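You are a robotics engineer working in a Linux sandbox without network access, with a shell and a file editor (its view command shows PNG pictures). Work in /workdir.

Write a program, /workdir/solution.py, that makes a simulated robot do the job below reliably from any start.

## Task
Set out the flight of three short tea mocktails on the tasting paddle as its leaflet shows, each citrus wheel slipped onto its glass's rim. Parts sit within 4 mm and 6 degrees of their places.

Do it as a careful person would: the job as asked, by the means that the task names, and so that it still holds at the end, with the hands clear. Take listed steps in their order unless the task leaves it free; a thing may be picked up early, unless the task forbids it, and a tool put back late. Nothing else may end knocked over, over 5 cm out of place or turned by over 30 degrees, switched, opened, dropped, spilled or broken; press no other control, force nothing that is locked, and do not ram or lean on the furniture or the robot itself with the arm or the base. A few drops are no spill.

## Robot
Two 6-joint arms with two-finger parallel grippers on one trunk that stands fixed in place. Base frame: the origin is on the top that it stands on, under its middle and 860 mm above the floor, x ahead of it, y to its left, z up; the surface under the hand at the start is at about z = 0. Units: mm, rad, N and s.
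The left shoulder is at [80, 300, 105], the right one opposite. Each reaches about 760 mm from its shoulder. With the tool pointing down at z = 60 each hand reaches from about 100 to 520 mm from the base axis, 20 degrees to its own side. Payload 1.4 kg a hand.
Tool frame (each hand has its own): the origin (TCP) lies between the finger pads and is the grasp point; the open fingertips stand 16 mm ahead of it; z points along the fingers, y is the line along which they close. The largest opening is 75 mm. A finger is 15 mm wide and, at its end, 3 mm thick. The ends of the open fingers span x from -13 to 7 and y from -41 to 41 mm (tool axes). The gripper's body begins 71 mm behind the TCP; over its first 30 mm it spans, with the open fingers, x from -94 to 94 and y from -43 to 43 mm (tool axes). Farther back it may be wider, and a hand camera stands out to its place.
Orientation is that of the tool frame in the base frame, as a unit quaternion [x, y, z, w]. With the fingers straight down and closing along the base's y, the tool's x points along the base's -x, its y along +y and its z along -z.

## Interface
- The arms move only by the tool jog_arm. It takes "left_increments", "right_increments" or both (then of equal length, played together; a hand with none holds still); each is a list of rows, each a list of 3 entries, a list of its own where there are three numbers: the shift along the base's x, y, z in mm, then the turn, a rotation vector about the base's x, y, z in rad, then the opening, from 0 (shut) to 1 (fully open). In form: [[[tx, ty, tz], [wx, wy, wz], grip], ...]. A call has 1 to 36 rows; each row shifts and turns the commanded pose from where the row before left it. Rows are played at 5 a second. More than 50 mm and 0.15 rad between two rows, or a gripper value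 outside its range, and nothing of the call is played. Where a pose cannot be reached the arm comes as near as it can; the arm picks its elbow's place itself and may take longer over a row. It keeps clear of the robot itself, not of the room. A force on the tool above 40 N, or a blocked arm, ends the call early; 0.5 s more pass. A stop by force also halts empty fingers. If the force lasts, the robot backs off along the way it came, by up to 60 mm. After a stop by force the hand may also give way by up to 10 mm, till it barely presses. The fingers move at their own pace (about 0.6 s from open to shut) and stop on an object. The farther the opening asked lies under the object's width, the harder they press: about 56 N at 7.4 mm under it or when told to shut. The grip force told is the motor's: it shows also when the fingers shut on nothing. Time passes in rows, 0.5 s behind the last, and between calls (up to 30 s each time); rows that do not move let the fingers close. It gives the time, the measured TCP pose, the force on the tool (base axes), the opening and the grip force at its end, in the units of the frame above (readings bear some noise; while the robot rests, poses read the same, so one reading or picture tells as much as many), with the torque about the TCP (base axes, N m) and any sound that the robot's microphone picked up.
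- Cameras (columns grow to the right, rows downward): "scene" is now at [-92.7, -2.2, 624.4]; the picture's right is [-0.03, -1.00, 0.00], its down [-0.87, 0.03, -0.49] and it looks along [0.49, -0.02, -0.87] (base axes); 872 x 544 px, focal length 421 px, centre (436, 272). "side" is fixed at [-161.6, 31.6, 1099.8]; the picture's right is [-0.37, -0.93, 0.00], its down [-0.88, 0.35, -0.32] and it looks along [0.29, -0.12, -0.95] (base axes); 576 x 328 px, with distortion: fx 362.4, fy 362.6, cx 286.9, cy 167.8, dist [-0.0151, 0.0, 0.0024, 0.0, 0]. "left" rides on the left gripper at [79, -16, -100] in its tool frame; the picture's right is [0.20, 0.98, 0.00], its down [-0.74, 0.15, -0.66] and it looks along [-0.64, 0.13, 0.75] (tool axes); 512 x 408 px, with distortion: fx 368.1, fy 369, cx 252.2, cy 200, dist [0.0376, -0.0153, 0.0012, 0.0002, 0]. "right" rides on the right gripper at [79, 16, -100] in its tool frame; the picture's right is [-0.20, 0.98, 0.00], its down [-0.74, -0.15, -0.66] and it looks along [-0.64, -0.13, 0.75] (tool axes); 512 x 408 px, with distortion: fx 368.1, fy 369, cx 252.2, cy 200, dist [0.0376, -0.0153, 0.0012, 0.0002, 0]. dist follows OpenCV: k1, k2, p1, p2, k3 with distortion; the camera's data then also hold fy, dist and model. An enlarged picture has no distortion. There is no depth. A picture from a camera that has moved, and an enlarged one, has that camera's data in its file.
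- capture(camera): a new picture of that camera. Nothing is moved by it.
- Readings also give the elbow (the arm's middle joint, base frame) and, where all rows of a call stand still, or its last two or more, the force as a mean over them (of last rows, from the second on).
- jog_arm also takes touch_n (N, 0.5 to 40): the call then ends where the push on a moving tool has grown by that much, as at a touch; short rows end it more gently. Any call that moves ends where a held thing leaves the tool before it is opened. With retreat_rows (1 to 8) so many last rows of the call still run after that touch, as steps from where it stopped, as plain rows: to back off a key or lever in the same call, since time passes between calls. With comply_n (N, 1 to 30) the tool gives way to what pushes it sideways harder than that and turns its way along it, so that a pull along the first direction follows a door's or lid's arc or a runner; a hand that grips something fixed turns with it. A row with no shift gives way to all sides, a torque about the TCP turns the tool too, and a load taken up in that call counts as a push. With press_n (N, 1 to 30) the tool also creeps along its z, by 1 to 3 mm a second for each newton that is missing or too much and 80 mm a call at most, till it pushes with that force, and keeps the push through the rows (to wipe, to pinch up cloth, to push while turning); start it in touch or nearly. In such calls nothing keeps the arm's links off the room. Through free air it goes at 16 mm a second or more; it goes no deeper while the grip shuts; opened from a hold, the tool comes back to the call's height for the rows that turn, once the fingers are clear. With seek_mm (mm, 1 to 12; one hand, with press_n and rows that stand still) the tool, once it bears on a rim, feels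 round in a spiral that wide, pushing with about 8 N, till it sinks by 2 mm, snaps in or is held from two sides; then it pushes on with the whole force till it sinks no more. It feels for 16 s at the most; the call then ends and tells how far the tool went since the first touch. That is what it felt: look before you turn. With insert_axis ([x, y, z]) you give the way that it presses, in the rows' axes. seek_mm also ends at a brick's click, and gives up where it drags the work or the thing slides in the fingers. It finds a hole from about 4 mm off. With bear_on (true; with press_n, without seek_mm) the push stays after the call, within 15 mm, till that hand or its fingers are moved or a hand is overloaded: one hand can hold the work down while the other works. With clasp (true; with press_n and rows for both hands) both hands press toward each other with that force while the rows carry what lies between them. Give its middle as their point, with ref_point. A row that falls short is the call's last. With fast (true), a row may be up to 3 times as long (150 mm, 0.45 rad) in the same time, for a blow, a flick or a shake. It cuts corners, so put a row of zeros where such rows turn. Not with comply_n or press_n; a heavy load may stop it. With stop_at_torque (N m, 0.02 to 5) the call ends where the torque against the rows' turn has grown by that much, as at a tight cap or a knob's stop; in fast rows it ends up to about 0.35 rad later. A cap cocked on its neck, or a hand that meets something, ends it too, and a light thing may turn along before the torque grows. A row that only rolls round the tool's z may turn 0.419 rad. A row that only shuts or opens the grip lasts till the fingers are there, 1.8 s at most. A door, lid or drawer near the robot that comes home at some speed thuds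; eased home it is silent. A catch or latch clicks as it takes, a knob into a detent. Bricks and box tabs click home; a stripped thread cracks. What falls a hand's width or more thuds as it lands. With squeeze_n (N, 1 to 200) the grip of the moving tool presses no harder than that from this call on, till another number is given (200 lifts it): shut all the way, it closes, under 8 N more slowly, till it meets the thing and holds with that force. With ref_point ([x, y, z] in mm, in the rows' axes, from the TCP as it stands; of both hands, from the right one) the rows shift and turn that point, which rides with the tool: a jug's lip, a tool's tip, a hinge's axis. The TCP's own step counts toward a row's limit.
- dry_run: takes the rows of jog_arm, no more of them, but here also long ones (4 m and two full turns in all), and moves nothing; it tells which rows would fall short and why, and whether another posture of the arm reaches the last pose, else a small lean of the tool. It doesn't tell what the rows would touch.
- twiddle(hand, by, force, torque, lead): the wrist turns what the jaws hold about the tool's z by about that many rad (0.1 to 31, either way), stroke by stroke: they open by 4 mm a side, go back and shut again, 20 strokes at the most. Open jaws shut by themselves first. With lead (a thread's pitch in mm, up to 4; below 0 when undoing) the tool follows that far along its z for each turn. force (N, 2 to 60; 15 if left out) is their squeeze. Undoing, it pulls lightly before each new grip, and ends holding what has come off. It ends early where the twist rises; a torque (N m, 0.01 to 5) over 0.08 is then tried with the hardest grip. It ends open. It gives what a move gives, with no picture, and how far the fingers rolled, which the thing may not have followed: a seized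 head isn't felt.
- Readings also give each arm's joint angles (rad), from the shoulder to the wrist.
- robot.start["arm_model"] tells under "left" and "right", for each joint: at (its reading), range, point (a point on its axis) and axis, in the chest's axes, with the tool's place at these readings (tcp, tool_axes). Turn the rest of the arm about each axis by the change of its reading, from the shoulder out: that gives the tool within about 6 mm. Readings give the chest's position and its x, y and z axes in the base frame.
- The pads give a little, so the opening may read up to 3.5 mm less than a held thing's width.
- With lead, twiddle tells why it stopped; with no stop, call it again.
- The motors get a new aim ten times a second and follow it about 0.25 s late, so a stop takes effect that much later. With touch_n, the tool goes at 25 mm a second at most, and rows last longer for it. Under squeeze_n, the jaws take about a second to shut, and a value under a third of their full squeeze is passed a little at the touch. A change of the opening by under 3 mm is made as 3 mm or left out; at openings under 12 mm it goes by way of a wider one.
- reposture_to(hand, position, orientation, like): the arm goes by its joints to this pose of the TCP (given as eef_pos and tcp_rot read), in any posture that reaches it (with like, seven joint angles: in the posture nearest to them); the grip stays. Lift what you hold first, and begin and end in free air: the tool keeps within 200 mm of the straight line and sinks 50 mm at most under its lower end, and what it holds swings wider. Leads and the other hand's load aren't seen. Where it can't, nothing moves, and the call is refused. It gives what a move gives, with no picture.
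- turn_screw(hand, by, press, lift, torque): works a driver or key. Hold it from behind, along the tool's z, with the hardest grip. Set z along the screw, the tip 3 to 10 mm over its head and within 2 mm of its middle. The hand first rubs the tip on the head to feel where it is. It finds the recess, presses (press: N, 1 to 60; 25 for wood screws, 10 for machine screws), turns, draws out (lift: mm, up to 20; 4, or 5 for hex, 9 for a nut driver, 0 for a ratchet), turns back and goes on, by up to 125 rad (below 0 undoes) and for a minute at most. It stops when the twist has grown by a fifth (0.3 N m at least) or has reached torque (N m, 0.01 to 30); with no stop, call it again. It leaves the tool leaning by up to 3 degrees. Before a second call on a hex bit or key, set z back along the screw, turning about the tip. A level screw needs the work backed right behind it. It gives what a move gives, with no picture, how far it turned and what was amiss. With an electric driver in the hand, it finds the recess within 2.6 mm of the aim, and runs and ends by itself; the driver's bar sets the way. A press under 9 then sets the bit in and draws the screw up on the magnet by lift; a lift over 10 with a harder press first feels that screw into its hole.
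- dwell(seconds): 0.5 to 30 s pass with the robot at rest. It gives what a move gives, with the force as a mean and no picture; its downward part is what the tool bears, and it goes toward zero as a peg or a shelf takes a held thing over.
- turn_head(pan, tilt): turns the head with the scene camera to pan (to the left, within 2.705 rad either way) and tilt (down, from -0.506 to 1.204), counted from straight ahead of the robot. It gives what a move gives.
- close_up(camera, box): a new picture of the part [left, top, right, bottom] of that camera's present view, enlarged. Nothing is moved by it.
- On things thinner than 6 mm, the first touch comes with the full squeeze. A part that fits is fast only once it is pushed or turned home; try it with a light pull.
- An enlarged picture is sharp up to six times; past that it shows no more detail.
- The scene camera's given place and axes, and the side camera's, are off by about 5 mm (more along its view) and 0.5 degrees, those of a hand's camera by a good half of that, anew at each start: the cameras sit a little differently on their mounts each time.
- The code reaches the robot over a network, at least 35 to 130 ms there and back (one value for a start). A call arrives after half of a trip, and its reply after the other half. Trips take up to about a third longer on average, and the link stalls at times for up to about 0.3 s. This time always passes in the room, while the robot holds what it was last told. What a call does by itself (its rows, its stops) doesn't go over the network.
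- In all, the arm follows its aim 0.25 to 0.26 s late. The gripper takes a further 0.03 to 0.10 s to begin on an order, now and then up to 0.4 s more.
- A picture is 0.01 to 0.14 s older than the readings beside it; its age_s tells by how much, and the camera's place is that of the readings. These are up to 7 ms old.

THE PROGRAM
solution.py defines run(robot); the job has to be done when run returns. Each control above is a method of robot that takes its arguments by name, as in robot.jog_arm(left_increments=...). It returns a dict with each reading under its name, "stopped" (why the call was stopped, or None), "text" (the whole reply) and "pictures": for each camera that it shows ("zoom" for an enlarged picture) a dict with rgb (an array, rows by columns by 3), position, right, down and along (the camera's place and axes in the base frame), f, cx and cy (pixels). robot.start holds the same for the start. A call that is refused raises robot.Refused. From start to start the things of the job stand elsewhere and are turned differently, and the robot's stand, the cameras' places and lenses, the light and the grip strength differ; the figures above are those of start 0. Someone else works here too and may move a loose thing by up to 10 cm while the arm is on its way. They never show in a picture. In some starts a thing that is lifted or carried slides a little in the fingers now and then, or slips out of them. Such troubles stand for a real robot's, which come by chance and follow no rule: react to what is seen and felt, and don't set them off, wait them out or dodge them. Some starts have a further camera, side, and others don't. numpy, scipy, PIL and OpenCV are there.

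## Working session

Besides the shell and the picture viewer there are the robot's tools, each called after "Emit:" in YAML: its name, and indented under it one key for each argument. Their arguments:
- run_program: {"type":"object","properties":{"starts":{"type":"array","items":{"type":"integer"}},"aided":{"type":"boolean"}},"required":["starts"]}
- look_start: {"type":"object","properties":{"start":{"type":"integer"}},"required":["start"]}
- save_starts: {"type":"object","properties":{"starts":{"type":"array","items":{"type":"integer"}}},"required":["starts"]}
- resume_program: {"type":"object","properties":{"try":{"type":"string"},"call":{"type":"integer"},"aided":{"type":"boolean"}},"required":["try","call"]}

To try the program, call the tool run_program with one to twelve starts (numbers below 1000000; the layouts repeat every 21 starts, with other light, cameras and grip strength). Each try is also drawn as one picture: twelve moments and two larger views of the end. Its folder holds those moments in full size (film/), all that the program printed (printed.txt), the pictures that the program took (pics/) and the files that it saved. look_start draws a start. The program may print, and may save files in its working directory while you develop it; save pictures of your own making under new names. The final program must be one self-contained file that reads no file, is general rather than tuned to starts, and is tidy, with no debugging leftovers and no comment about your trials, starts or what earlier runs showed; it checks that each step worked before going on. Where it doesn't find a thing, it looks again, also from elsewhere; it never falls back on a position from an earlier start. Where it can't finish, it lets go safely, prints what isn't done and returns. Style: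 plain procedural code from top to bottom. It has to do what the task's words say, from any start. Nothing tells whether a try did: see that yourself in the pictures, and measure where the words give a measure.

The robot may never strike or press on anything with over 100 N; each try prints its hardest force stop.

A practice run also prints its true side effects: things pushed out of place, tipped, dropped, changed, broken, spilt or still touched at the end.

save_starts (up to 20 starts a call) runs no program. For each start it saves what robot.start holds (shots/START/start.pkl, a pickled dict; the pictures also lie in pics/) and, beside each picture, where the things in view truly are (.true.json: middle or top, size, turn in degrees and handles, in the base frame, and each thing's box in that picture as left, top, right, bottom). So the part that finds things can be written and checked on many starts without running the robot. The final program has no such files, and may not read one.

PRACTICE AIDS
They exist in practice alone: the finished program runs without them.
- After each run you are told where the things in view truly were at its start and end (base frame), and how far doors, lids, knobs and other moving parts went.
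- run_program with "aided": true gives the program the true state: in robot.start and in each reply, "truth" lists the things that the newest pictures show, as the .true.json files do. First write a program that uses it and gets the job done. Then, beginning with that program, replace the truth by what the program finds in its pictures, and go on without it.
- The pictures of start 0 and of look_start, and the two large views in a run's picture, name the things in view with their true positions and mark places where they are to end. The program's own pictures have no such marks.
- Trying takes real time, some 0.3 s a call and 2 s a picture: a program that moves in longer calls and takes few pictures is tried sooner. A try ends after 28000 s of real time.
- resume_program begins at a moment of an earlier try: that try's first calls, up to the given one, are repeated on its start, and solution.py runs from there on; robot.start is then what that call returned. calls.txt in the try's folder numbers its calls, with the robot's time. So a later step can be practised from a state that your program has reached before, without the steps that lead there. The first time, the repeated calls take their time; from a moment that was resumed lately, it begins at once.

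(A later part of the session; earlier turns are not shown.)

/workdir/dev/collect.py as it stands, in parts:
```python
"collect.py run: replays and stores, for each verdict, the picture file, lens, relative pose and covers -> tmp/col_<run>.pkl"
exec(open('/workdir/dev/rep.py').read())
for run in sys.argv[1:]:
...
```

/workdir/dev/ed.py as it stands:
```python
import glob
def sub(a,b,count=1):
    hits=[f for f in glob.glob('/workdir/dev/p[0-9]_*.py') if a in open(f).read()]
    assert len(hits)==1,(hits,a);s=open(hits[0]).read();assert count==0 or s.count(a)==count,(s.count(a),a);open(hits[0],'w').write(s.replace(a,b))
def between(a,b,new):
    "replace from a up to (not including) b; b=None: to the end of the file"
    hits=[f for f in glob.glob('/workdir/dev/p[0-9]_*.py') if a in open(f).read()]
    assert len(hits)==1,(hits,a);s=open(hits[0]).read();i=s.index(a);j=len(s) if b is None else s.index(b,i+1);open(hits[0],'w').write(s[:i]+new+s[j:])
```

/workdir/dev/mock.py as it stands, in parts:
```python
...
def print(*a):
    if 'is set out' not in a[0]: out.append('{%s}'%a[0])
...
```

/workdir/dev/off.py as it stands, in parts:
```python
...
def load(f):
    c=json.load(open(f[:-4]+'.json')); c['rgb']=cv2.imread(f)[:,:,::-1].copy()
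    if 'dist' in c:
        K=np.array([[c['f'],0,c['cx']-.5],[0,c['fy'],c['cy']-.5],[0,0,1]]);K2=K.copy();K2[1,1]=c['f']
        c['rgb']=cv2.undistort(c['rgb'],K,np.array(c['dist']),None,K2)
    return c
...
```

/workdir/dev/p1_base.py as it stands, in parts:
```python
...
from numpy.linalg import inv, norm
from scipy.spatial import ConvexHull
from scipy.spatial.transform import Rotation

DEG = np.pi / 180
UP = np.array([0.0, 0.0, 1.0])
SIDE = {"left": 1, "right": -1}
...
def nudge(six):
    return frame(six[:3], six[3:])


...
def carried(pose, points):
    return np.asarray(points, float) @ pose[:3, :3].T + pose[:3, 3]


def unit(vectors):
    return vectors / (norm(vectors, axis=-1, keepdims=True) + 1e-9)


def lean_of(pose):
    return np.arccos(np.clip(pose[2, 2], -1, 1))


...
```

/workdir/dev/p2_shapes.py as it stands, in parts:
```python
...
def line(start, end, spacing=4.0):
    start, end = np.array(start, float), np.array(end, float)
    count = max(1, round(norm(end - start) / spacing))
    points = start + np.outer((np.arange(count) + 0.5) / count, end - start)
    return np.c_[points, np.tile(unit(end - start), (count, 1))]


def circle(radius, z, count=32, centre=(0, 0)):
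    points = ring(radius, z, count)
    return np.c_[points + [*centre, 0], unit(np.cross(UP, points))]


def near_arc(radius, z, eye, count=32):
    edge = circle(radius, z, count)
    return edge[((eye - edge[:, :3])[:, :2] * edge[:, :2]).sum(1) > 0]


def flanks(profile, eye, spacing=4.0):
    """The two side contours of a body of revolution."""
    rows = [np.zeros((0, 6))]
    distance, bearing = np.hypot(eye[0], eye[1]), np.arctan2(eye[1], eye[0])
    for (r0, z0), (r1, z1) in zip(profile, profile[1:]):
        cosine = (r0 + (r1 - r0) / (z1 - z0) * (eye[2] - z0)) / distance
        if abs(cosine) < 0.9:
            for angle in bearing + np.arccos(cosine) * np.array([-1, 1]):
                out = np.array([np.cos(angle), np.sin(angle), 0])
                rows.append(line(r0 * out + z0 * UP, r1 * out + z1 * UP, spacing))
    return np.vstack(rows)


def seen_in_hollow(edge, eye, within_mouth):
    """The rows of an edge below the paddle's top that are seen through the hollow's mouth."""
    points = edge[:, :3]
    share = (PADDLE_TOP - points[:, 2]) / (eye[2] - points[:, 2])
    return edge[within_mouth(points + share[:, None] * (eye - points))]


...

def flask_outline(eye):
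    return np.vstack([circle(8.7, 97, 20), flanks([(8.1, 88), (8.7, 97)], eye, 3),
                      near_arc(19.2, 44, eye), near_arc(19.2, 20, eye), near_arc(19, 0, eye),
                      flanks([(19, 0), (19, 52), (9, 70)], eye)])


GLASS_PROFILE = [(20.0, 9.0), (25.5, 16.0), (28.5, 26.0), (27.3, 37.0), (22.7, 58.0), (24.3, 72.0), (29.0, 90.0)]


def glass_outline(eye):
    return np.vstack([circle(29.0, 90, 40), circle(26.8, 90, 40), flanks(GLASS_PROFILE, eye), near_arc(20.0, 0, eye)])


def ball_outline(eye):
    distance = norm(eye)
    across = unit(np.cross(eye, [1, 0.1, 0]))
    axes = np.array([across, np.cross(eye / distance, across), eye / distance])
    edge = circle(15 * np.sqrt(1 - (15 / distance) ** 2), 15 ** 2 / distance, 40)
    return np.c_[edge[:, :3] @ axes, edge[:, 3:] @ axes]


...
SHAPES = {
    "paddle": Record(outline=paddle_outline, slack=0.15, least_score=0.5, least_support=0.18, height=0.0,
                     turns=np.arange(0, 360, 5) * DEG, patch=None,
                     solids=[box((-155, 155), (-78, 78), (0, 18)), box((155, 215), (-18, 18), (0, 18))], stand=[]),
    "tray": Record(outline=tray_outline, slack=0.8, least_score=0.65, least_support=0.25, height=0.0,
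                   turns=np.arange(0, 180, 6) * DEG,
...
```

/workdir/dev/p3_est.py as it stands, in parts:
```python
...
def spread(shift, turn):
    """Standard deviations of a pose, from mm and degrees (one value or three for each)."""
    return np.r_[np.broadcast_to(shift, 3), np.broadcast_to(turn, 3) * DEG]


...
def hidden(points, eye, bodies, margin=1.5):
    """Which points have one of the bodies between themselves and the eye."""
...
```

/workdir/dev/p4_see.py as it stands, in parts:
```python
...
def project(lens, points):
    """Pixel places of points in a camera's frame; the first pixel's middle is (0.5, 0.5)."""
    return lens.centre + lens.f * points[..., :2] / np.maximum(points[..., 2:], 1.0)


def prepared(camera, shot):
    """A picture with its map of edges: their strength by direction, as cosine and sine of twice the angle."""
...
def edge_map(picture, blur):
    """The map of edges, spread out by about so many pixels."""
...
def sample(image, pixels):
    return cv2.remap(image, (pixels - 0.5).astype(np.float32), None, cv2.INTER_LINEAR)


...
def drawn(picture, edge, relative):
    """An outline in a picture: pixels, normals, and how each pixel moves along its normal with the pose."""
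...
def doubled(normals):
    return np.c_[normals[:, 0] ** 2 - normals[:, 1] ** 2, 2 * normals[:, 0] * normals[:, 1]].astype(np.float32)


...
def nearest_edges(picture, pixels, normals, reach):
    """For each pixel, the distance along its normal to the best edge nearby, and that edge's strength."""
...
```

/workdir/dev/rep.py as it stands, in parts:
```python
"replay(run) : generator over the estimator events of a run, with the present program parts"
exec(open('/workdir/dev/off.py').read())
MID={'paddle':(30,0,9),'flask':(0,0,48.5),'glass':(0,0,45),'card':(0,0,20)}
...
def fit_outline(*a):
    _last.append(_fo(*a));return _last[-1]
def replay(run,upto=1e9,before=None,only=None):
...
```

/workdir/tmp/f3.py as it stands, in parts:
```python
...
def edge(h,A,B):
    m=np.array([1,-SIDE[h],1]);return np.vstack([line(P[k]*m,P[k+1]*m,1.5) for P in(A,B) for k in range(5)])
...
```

```bash
cd /workdir && cat > dev/rz.py <<'E'
"rz.py kind: mean edge response of circles (r,z) over pictures of things standing in their wells"
exec(open('/workdir/dev/off.py').read())
kind=sys.argv[1];D=[d for f in sorted(glob.glob('/workdir/tmp/col_022*.pkl')) for d in pickle.load(open(f,'rb')) if d['kind']==kind and d['ok']]
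rs=np.arange(5,32,.2);zs=np.arange(-4,102,.25);maps={};cnt={}
def pic_of(d):
    sh=dict(d['shot']);sh['rgb']=cv2.imread(d['file'])[:,:,::-1].copy();return prepared(d['camera'],sh)
sel=[d for d in D if d['parent']=='paddle' and d['camera']!='scene' and abs(d['err'][2])<1.5 and d['truth']['tilt']==0];sel=sel[::len(sel)//70+1]
sel+=[d for d in D if d['parent'] is None and d['camera']!='scene' and d['rel'][2,3]<230][::2]
print(len(sel))
for d in sel:
    p=pic_of(d);rel=d['nominal'] if d['parent'] else d['rel'];eye=inv(rel)[:3,3];b=np.arctan2(eye[1],eye[0]);E=edge_map(p,0)
    for name,angs in (('near',np.linspace(-40,40,9)),('side',np.r_[np.linspace(50,110,7),-np.linspace(50,110,7)]),('far',np.linspace(130,230,9)),('flank',(0,1))):
        for a in angs:
            Rr,Z=np.meshgrid(rs,zs)
            if name=='flank':
                A=b+np.arccos(Rr/np.hypot(*eye[:2]))*(2*a-1);P=np.dstack([Rr*np.cos(A),Rr*np.sin(A),Z]);T=UP
            else:
                A=b+a*DEG;P=np.dstack([Rr*np.cos(A),Rr*np.sin(A),Z]);T=np.array([-np.sin(A),np.cos(A),0])
            px=project(p,carried(rel,P));t=unit(project(p,carried(rel,P+.1*T))-px);n=doubled(np.c_[t[...,1].ravel(),-t[...,0].ravel()]).reshape(px.shape)
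            v=(sample(E,px)*n).sum(2);key=(name,bool(d['parent']));maps[key]=maps.get(key,0)+v;cnt[key]=cnt.get(key,0)+1
ims=[]
for key in maps:
    m=maps[key]/cnt[key];im=cv2.applyColorMap(np.clip(m*500,0,255).astype('u1')[::-1],cv2.COLORMAP_INFERNO);im=cv2.resize(im,(int(27*8),106*8))
    for z in range(0,101,10): cv2.putText(im,str(z),(0,int((102-z)*8)),0,.4,(255,255,255),1)
    for r in range(10,31,5): cv2.line(im,((r-5)*8,835),((r-5)*8,848),(255,255,255),1)
    cv2.putText(im,'%s %s'%key,(60,14),0,.5,(255,255,255),1);ims.append(im)
cv2.imwrite('/workdir/tmp/rz_%s.png'%kind,np.hstack(ims));pickle.dump((rs,zs,{k:maps[k]/cnt[k] for k in maps}),open('/workdir/tmp/rz_%s.pkl'%kind,'wb'))
E
export OMP_NUM_THREADS=1 OPENBLAS_NUM_THREADS=1; time (python3 dev/rz.py glass & python3 dev/rz.py flask; wait)
```

```text
52
92/workdir/dev/rz.py:16: RuntimeWarning: invalid value encountered in arccos
  A=b+np.arccos(Rr/np.hypot(*eye[:2]))*(2*a-1);P=np.dstack([Rr*np.cos(A),Rr*np.sin(A),Z]);T=UP
/workdir/dev/rz.py:23: RuntimeWarning: invalid value encountered in cast
  m=maps[key]/cnt[key];im=cv2.applyColorMap(np.clip(m*500,0,255).astype('u1')[::-1],cv2.COLORMAP_INFERNO);im=cv2.resize(im,(int(27*8),106*8))

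real	0m43.343s
user	1m6.244s
sys	0m0.519s
```

View /workdir/tmp/rz_glass.png

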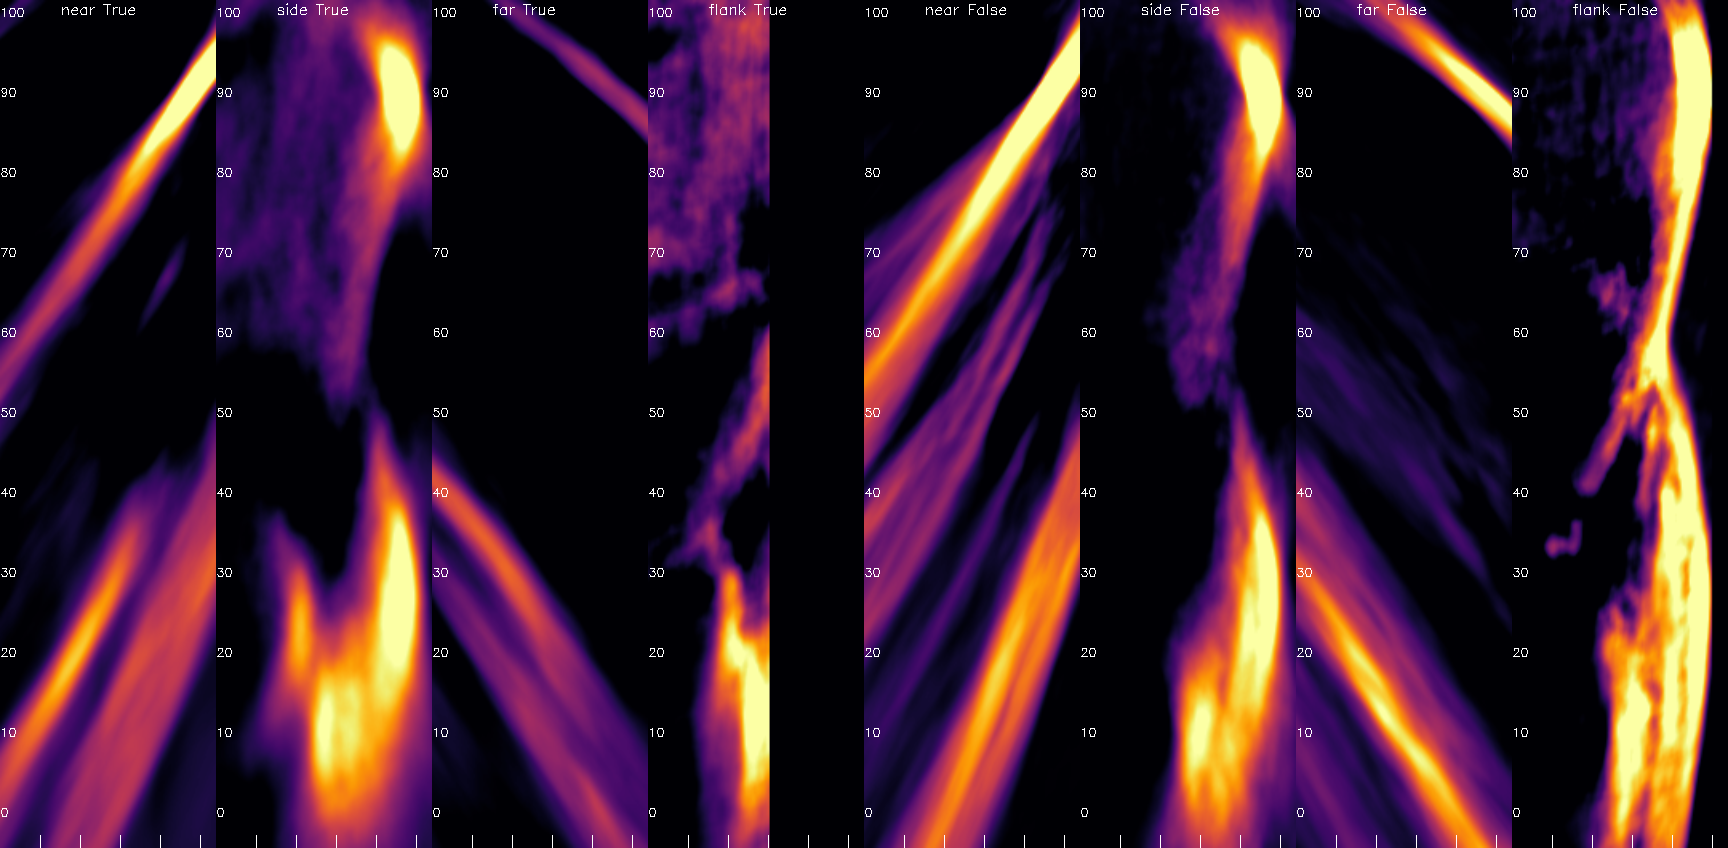

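View /workdir/tmp/rz_flask.png

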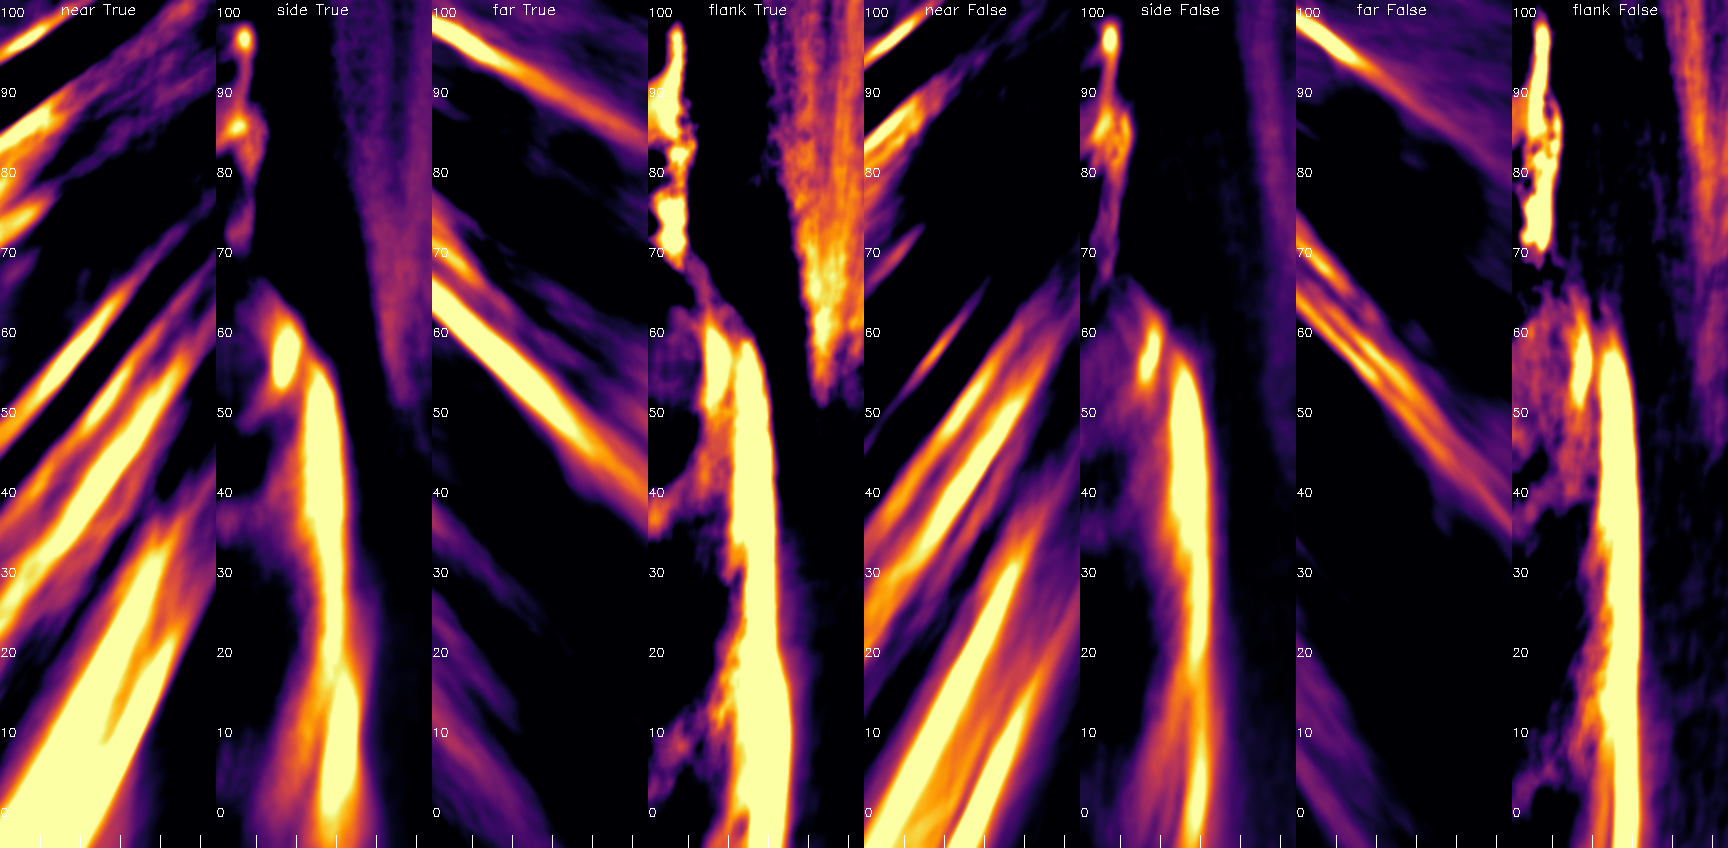

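```bash
cd /workdir && cat > dev/tune.py <<'E'
"tune.py kind: tunes the dimensions of an outline's features on recorded pictures"
exec(open('/workdir/dev/off.py').read())
from scipy.interpolate import PchipInterpolator,CubicSpline
kind=sys.argv[1];D=[d for f in sorted(glob.glob('/workdir/tmp/col_022*.pkl')) for d in pickle.load(open(f,'rb')) if d['kind']==kind and d['ok']]
def contour(knots,eye,spacing=4.0):
    r_of=CubicSpline(*np.array(knots).T[::-1],bc_type='natural');z=np.arange(knots[0][1],knots[-1][1],.1);r,slope=r_of(z),r_of(z,1)
    cosine=(r+slope*(eye[2]-z))/np.hypot(eye[0],eye[1]);rows=[]
    for side in(-1,1):
        a=np.arctan2(eye[1],eye[0])+side*np.arccos(np.clip(cosine,-1,1));P=np.c_[r*np.cos(a),r*np.sin(a),z];N=np.c_[np.cos(a),np.sin(a),-slope]
        T=unit(np.cross(N,eye-P));run=np.cumsum(abs((np.gradient(P,axis=0)*T).sum(1))*(abs(cosine)<1))//spacing
        rows.append(np.c_[P,T][1:][np.diff(run)>0])
    return np.vstack(rows)
def far_arc(r,z,eye,n=32):
    e=circle(r,z,n);return e[((eye-e[:,:3])[:,:2]*e[:,:2]).sum(1)<=0]
if kind=='glass':
    Z=[10,16,26,37,48,58,72,89]
    F={'rim out':([29,90],lambda p,e:circle(*p,40)),'rim in':([26.8,90],lambda p,e:circle(*p,40)),
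       'wall':([21,25.5,28.5,27.3,24.3,22.7,24.3,29],lambda p,e:contour(list(zip(p,Z)),e)),
       'inner':([19,23.3,26.3,25.1,22.1,20.5,22.1,26.8],lambda p,e:contour(list(zip(p,Z)),e)),
       'floor near':([19,10],lambda p,e:near_arc(*p,e)),'floor far':([19,10],lambda p,e:far_arc(*p,e)),
       'foot near':([20,0],lambda p,e:near_arc(*p,e)),'foot far':([20,0],lambda p,e:far_arc(*p,e)),'foot top':([21,9],lambda p,e:near_arc(*p,e))}
    USE=['rim out','rim in','wall','floor near','floor far','foot near']
else:
    fl=lambda z0,z1,s=4:(lambda p,e:flanks([(p[0],z0),(p[-1],z1)],e,s))
    F={'cork top':([8.7,97],lambda p,e:circle(*p,20)),'cork side':([8.1,8.7],fl(88,97,3)),'cork foot':([7.8,85.7],lambda p,e:near_arc(*p,e,20)),
       'label top':([19.2,44],lambda p,e:near_arc(*p,e)),'label low':([19.2,20],lambda p,e:near_arc(*p,e)),'foot':([19,0],lambda p,e:near_arc(*p,e)),
       'label side':([19.2],fl(20,44)),'low side':([19],fl(0,20)),'high side':([19],fl(44,52)),'shoulder':([19,9],fl(52,70)),'neck':([9],fl(70,83)),
       'tea side':([16.5],fl(4,20)),'tea high':([16.5],fl(44,52)),'tea foot':([16.5,3.5],lambda p,e:near_arc(*p,e)),
       'tea top near':([13.5,57],lambda p,e:near_arc(*p,e,24)),'tea top far':([13.5,57],lambda p,e:far_arc(*p,e,24)),'lip':([10.5,85.5],lambda p,e:near_arc(*p,e,20))}
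    USE=[k for k in F if k not in('lip','tea high')]
F={k:[np.array(v[0],float),v[1]] for k,v in F.items()}
def state(d): return ('s' if d['camera']=='scene' else 'h')+('T' if d['parent'] is None else 'H' if d['parent'] in SIDE else 'P')
sel=[]
for st in('hT','hH','hP','sT','sH','sP'):
    s=[d for d in D if state(d)==st and (st[0]=='s' or d['rel'][2,3]<260) and (st!='sP' or d['shot']['f']>1300)];sel+=s[::len(s)//22+1]
for d in sel:
    sh=dict(d['shot']);sh['rgb']=cv2.imread(d['file'])[:,:,::-1].copy();d['pic']=prepared(d['camera'],sh);del d['pic'].shade,d['pic'].rgb
def vis(d,edge,rel):
    P=carried(rel,edge[:,:3]);px=project(d['pic'],P);return edge[(P[:,2]>20)&(px>4).all(1)&(px<d['pic'].size-4).all(1)&~hidden(P,np.zeros(3),d['covers'])]
W=Record(random=np.random.default_rng(0))
def refit(d):
    cov=np.diag((spread((1.5,1.5,1),(1.5,1.5,.1)) if d['parent'] in SIDE else spread((.8,.8,.5),.2))**2);rel=d['rel']
    f=fit_outline(W,d['pic'],lambda r:vis(d,np.vstack([F[k][1](F[k][0],inv(r)[:3,3]) for k in USE]),r),SHAPES[kind].slack*.7,rel,cov)
    d['fit']=rel@nudge(f.change) if f else None;d['sup']=f.support if f else np.nan
def offsets(k,p):
    out=[]
    for d in sel:
        if d['fit'] is None: continue
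        e=vis(d,F[k][1](p,inv(d['fit'])[:3,3]),d['fit'])
        if len(e)<2: continue
        px,n,_=drawn(d['pic'],e,d['fit']);noise=np.hypot(.7,.2*d['pic'].f/d['fit'][2,3]);o,s=nearest_edges(d['pic'],px,n,1.2*noise);w=s/(1+(o/noise)**2)**2
        out.append((state(d),w.sum(),len(w)))
    return out
def score(k,p): o=offsets(k,p);return sum(a[1] for a in o)/max(1,sum(a[2] for a in o))
for it in range(3):
    for d in sel: refit(d)
    print('support',{st:round(np.nanmean([d['sup'] for d in sel if state(d)==st]),2) for st in('hT','hH','hP','sT','sH','sP')},flush=True)
    for k in F:
        p=F[k][0];best=score(k,p)
        for i in range(len(p)):
            if k=='cork top' and i==1 or k=='rim out' and i==1: continue
            for step in((.8,.3),(.4,.2),(.2,.1))[it]:
                for s in(-step,step):
                    q=p.copy();q[i]+=s;v=score(k,q)
                    if v>best: best,p=v,q;break
        F[k][0]=p
for k in F:
    o=offsets(k,F[k][0]);print('%-13s'%k,F[k][0].round(1),' '.join('%s %.2f'%(st,sum(a[1] for a in o if a[0]==st)/max(1,sum(a[2] for a in o if a[0]==st))) for st in('hT','hH','hP','sT','sH','sP')))
E
export OMP_NUM_THREADS=1 OPENBLAS_NUM_THREADS=1; time (timeout 570 python3 dev/tune.py glass > tmp/g.txt 2>&1 & timeout 570 python3 dev/tune.py flask > tmp/f.txt 2>&1; wait); cat tmp/g.txt tmp/f.txt | sed 's/np.float64//g'
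```

```text
support {'hT': (0.37), 'hH': (0.42), 'hP': (0.37), 'sT': (0.4), 'sH': (0.44), 'sP': (0.43)}
support {'hT': (0.41), 'hH': (0.46), 'hP': (0.39), 'sT': (0.42), 'sH': (0.49), 'sP': (0.51)}
support {'hT': (0.43), 'hH': (0.48), 'hP': (0.41), 'sT': (0.41), 'sH': (0.51), 'sP': (0.52)}
rim out       [28.8 90. ] hT 0.43 hH 0.37 hP 0.40 sT 0.44 sH 0.54 sP 0.47
rim in        [27.1 89.8] hT 0.39 hH 0.39 hP 0.36 sT 0.47 sH 0.53 sP 0.43
wall          [19.6 25.5 28.5 27.  24.3 23.  24.8 28.4] hT 0.37 hH 0.41 hP 0.32 sT 0.36 sH 0.47 sP 0.50
inner         [17.9 23.3 25.6 24.1 22.3 21.3 23.2 27.1] hT 0.26 hH 0.25 hP 0.22 sT 0.29 sH 0.26 sP 0.28
floor near    [19.   9.6] hT 0.27 hH 0.44 hP 0.19 sT 0.33 sH 0.55 sP 0.33
floor far     [18.4 10.1] hT 0.21 hH 0.31 hP 0.28 sT 0.32 sH 0.27 sP 0.32
foot near     [19.6  0.5] hT 0.18 hH 0.27 hP 0.00 sT 0.33 sH 0.32 sP 0.00
foot far      [20.1  1.5] hT 0.13 hH 0.18 hP 0.00 sT 0.08 sH 0.20 sP 0.00
foot top      [21.1  9. ] hT 0.12 hH 0.24 hP 0.12 sT 0.19 sH 0.30 sP 0.36
support {'hT': (0.35), 'hH': (0.39), 'hP': (0.43), 'sT': (0.36), 'sH': (0.37), 'sP': (0.45)}
support {'hT': (0.4), 'hH': (0.45), 'hP': (0.47), 'sT': (0.38), 'sH': (0.44), 'sP': (0.49)}
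support {'hT': (0.41), 'hH': (0.47), 'hP': (0.46), 'sT': (0.39), 'sH': (0.47), 'sP': (0.5)}
cork top      [ 8.8 97. ] hT 0.53 hH 0.55 hP 0.56 sT 0.66 sH 0.75 sP 0.68
cork side     [7.9 8.7] hT 0.52 hH 0.69 hP 0.53 sT 0.67 sH 0.38 sP 0.53
cork foot     [ 7.5 85.7] hT 0.42 hH 0.63 hP 0.46 sT 0.23 sH 0.51 sP 0.53
label top     [19.4 43.7] hT 0.43 hH 0.53 hP 0.41 sT 0.33 sH 0.55 sP 0.42
label low     [18.5 20. ] hT 0.49 hH 0.54 hP 0.42 sT 0.45 sH 0.60 sP 0.48
foot          [19.   0.1] hT 0.71 hH 0.71 hP 0.00 sT 0.69 sH 0.70 sP 0.00
label side    [19.2] hT 0.34 hH 0.40 hP 0.48 sT 0.31 sH 0.42 sP 0.46
low side      [19.2] hT 0.59 hH 0.43 hP 0.46 sT 0.68 sH 0.36 sP 0.46
high side     [18.7] hT 0.43 hH 0.11 hP 0.51 sT 0.28 sH 0.42 sP 0.57
shoulder      [18.9  8.8] hT 0.18 hH 0.33 hP 0.36 sT 0.11 sH 0.40 sP 0.52
neck          [8.8] hT 0.36 hH 0.34 hP 0.27 sT 0.27 sH 0.32 sP 0.47
tea side      [17.1] hT 0.22 hH 0.21 hP 0.15 sT 0.22 sH 0.27 sP 0.26
tea high      [17.6] hT 0.56 hH 0.57 hP 0.30 sT 0.54 sH 0.35 sP 0.09
tea foot      [17.   3.6] hT 0.17 hH 0.20 hP 0.00 sT 0.08 sH 0.31 sP 0.00
tea top near  [13.6 57.1] hT 0.32 hH 0.39 hP 0.55 sT 0.41 sH 0.49 sP 0.48
tea top far   [13.2 56.9] hT 0.30 hH 0.46 hP 0.48 sT 0.24 sH 0.23 sP 0.61
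lip           [10.5 85.8] hT 0.25 hH 0.14 hP 0.21 sT 0.42 sH 0.33 sP 0.33
real	3m20.526s
user	4m52.835s
sys	0m7.020s
```

```bash
cd /workdir && PYTHONPATH=dev python3 - <<'E'
from ed import *
sub('from scipy.spatial import ConvexHull\n','from scipy.interpolate import CubicSpline\nfrom scipy.spatial import ConvexHull\n')
between('def flanks(','def seen_in_hollow','''def flanks(profile, eye, spacing=4.0):
    """The two side contours of a body of revolution, whose profile has rows of radius and height."""
    radii, heights = np.transpose(profile)
    z, rows = np.arange(heights[0], heights[-1], 0.2), []
    radius = np.interp(z, heights, radii)
    slope = np.gradient(radius, z)
    cosine = (radius + slope * (eye[2] - z)) / np.hypot(eye[0], eye[1])
    for side in (-1, 1):
        angle = np.arctan2(eye[1], eye[0]) + side * np.arccos(np.clip(cosine, -1, 1))
        points = np.c_[radius * np.cos(angle), radius * np.sin(angle), z]
        along = unit(np.cross(np.c_[np.cos(angle), np.sin(angle), -slope], eye - points))
        run = np.cumsum(abs((np.gradient(points, axis=0) * along).sum(1)) * (abs(cosine) < 1))
        rows.append(np.c_[points, along][np.diff(np.round(run / spacing), prepend=0) > 0])
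    return np.vstack(rows)


''')
between('def flask_outline(','def ball_outline','''def flask_outline(eye):
    cork = [circle(8.7, 97, 20), flanks([(7.9, 88), (8.7, 97)], eye, 2.5), near_arc(7.6, 85.7, eye, 20)]
    body = [near_arc(19, 0, eye), flanks([(19.1, 0), (19.1, 52), (8.8, 70), (8.8, 83)], eye, 3.5)]
    tea = [near_arc(17, 3.5, eye, 20), flanks([(17.5, 44), (17.5, 52)], eye, 3), circle(13.5, 57, 24)]
    return np.vstack(cork + body + tea + [near_arc(19.2, 44, eye), near_arc(19, 20.4, eye)])


GLASS_WALL = CubicSpline((10, 16, 26, 37, 48, 58, 72, 89), (19.8, 25.5, 28.5, 27.0, 24.3, 23.0, 24.7, 28.5), bc_type="natural")
GLASS_PROFILE = [(GLASS_WALL(z), z) for z in np.arange(10, 89, 0.5)]


def glass_outline(eye):
    return np.vstack([circle(28.8, 90, 40), circle(27.0, 90, 40), flanks(GLASS_PROFILE, eye, 3.0),
                      circle(18.8, 9.9, 40), near_arc(19.8, 0.3, eye)])


''')
E
cat > tmp/t3.py <<'E'
exec(open('/workdir/dev/rep.py').read())
run,a,b,name=sys.argv[1],int(sys.argv[2]),int(sys.argv[3]),sys.argv[4]
for r in replay(run,b):
    if r.call>=a and name in r.thing.name: print(r.call,r.thing.name,r.thing.parent,r.ok,[(p.camera[0]) for p in r.pics],['%.2f/%d'%(f.support,f.count) for f in r.fits if f],r.err.round(1),r.truth['tilt'],round(lean_of(r.pose)/DEG,1))
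E
export OMP_NUM_THREADS=1 OPENBLAS_NUM_THREADS=1; python3 tmp/t3.py 022_start11 40 135 "red flask" & python3 tmp/t3.py 022_start4 250 340 "glass 6" > tmp/g.txt; wait; cat tmp/g.txt
```

```text
41 red flask None True ['l'] ['0.37/155'] [ 1.4 -0.5 -0.5] 0 0.0
49 red flask None True ['l'] ['0.41/165'] [ 1.4 -0.5 -0.5] 0 0.0
62 red flask left True ['l'] ['0.48/118'] [ 2.5 -1.8  0.6] 0 1.4
65 red flask left True ['l', 's'] ['0.51/118', '0.32/42'] [ 0.9  0.6 -0.6] 4 6.6
76 red flask left True ['l', 's'] ['0.47/119', '0.27/43'] [ 1.4  0.4 -0.3] 4 6.0
79 red flask left True ['l', 's'] ['0.47/120', '0.19/42'] [ 1.4 -0.6  0. ] 4 6.1
89 red flask left True ['l', 's'] ['0.46/121', '0.26/41'] [0.4 1.4 0.8] 9 8.9
91 red flask left True ['l'] ['0.47/121'] [-0.1  0.5  0.5] 9 9.2
103 red flask left True ['l', 's'] ['0.48/121', '0.41/37'] [-0.6  0.1  1. ] 5 5.6
114 red flask left True ['l', 's'] ['0.44/120', '0.12/38'] [ 0.8 -0.9  0.6] 4 5.0
123 red flask left True ['l', 's'] ['0.48/124', '0.36/37'] [-0.1  0.6  0.8] 4 5.2
133 red flask left True ['l', 's'] ['0.42/121', '0.49/35'] [-0.5  0.4  1.8] 6 6.2
135 red flask left True ['l'] ['0.38/122'] [-1.2  1.3  1.6] 6 5.8
252 glass 6 None True ['l'] ['0.40/176'] [-1.5 -1.8  0. ] 0 0.0
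264 glass 6 left True ['l'] ['0.43/166'] [-0.9 -1.9  1.7] 1 0.8
268 glass 6 left True ['l', 's'] ['0.41/165', '0.49/130'] [0.9 0.4 0.8] 2 2.0
284 glass 6 left True ['l', 's'] ['0.42/166', '0.44/126'] [1.8 0.3 0.3] 2 1.7
295 glass 6 left True ['l', 's'] ['0.42/167', '0.49/121'] [1.  0.7 1. ] 5 5.0
297 glass 6 left True ['l'] ['0.49/166'] [1.  0.6 1. ] 5 5.3
310 glass 6 left True ['l', 's'] ['0.43/163', '0.52/124'] [0.3 0.1 0.4] 3 2.9
321 glass 6 left True ['l', 's'] ['0.43/163', '0.53/120'] [1.7 0.6 0.5] 2 1.7
326 glass 6 left True ['l', 's'] ['0.47/162', '0.54/120'] [1.3 0.6 0.3] 2 1.9
335 glass 6 left True ['l', 's'] ['0.41/156', '0.52/122'] [0.8 0.3 0.2] 4 3.4
337 glass 6 left True ['l'] ['0.47/157'] [0.7 0.2 0.2] 4 3.5
```

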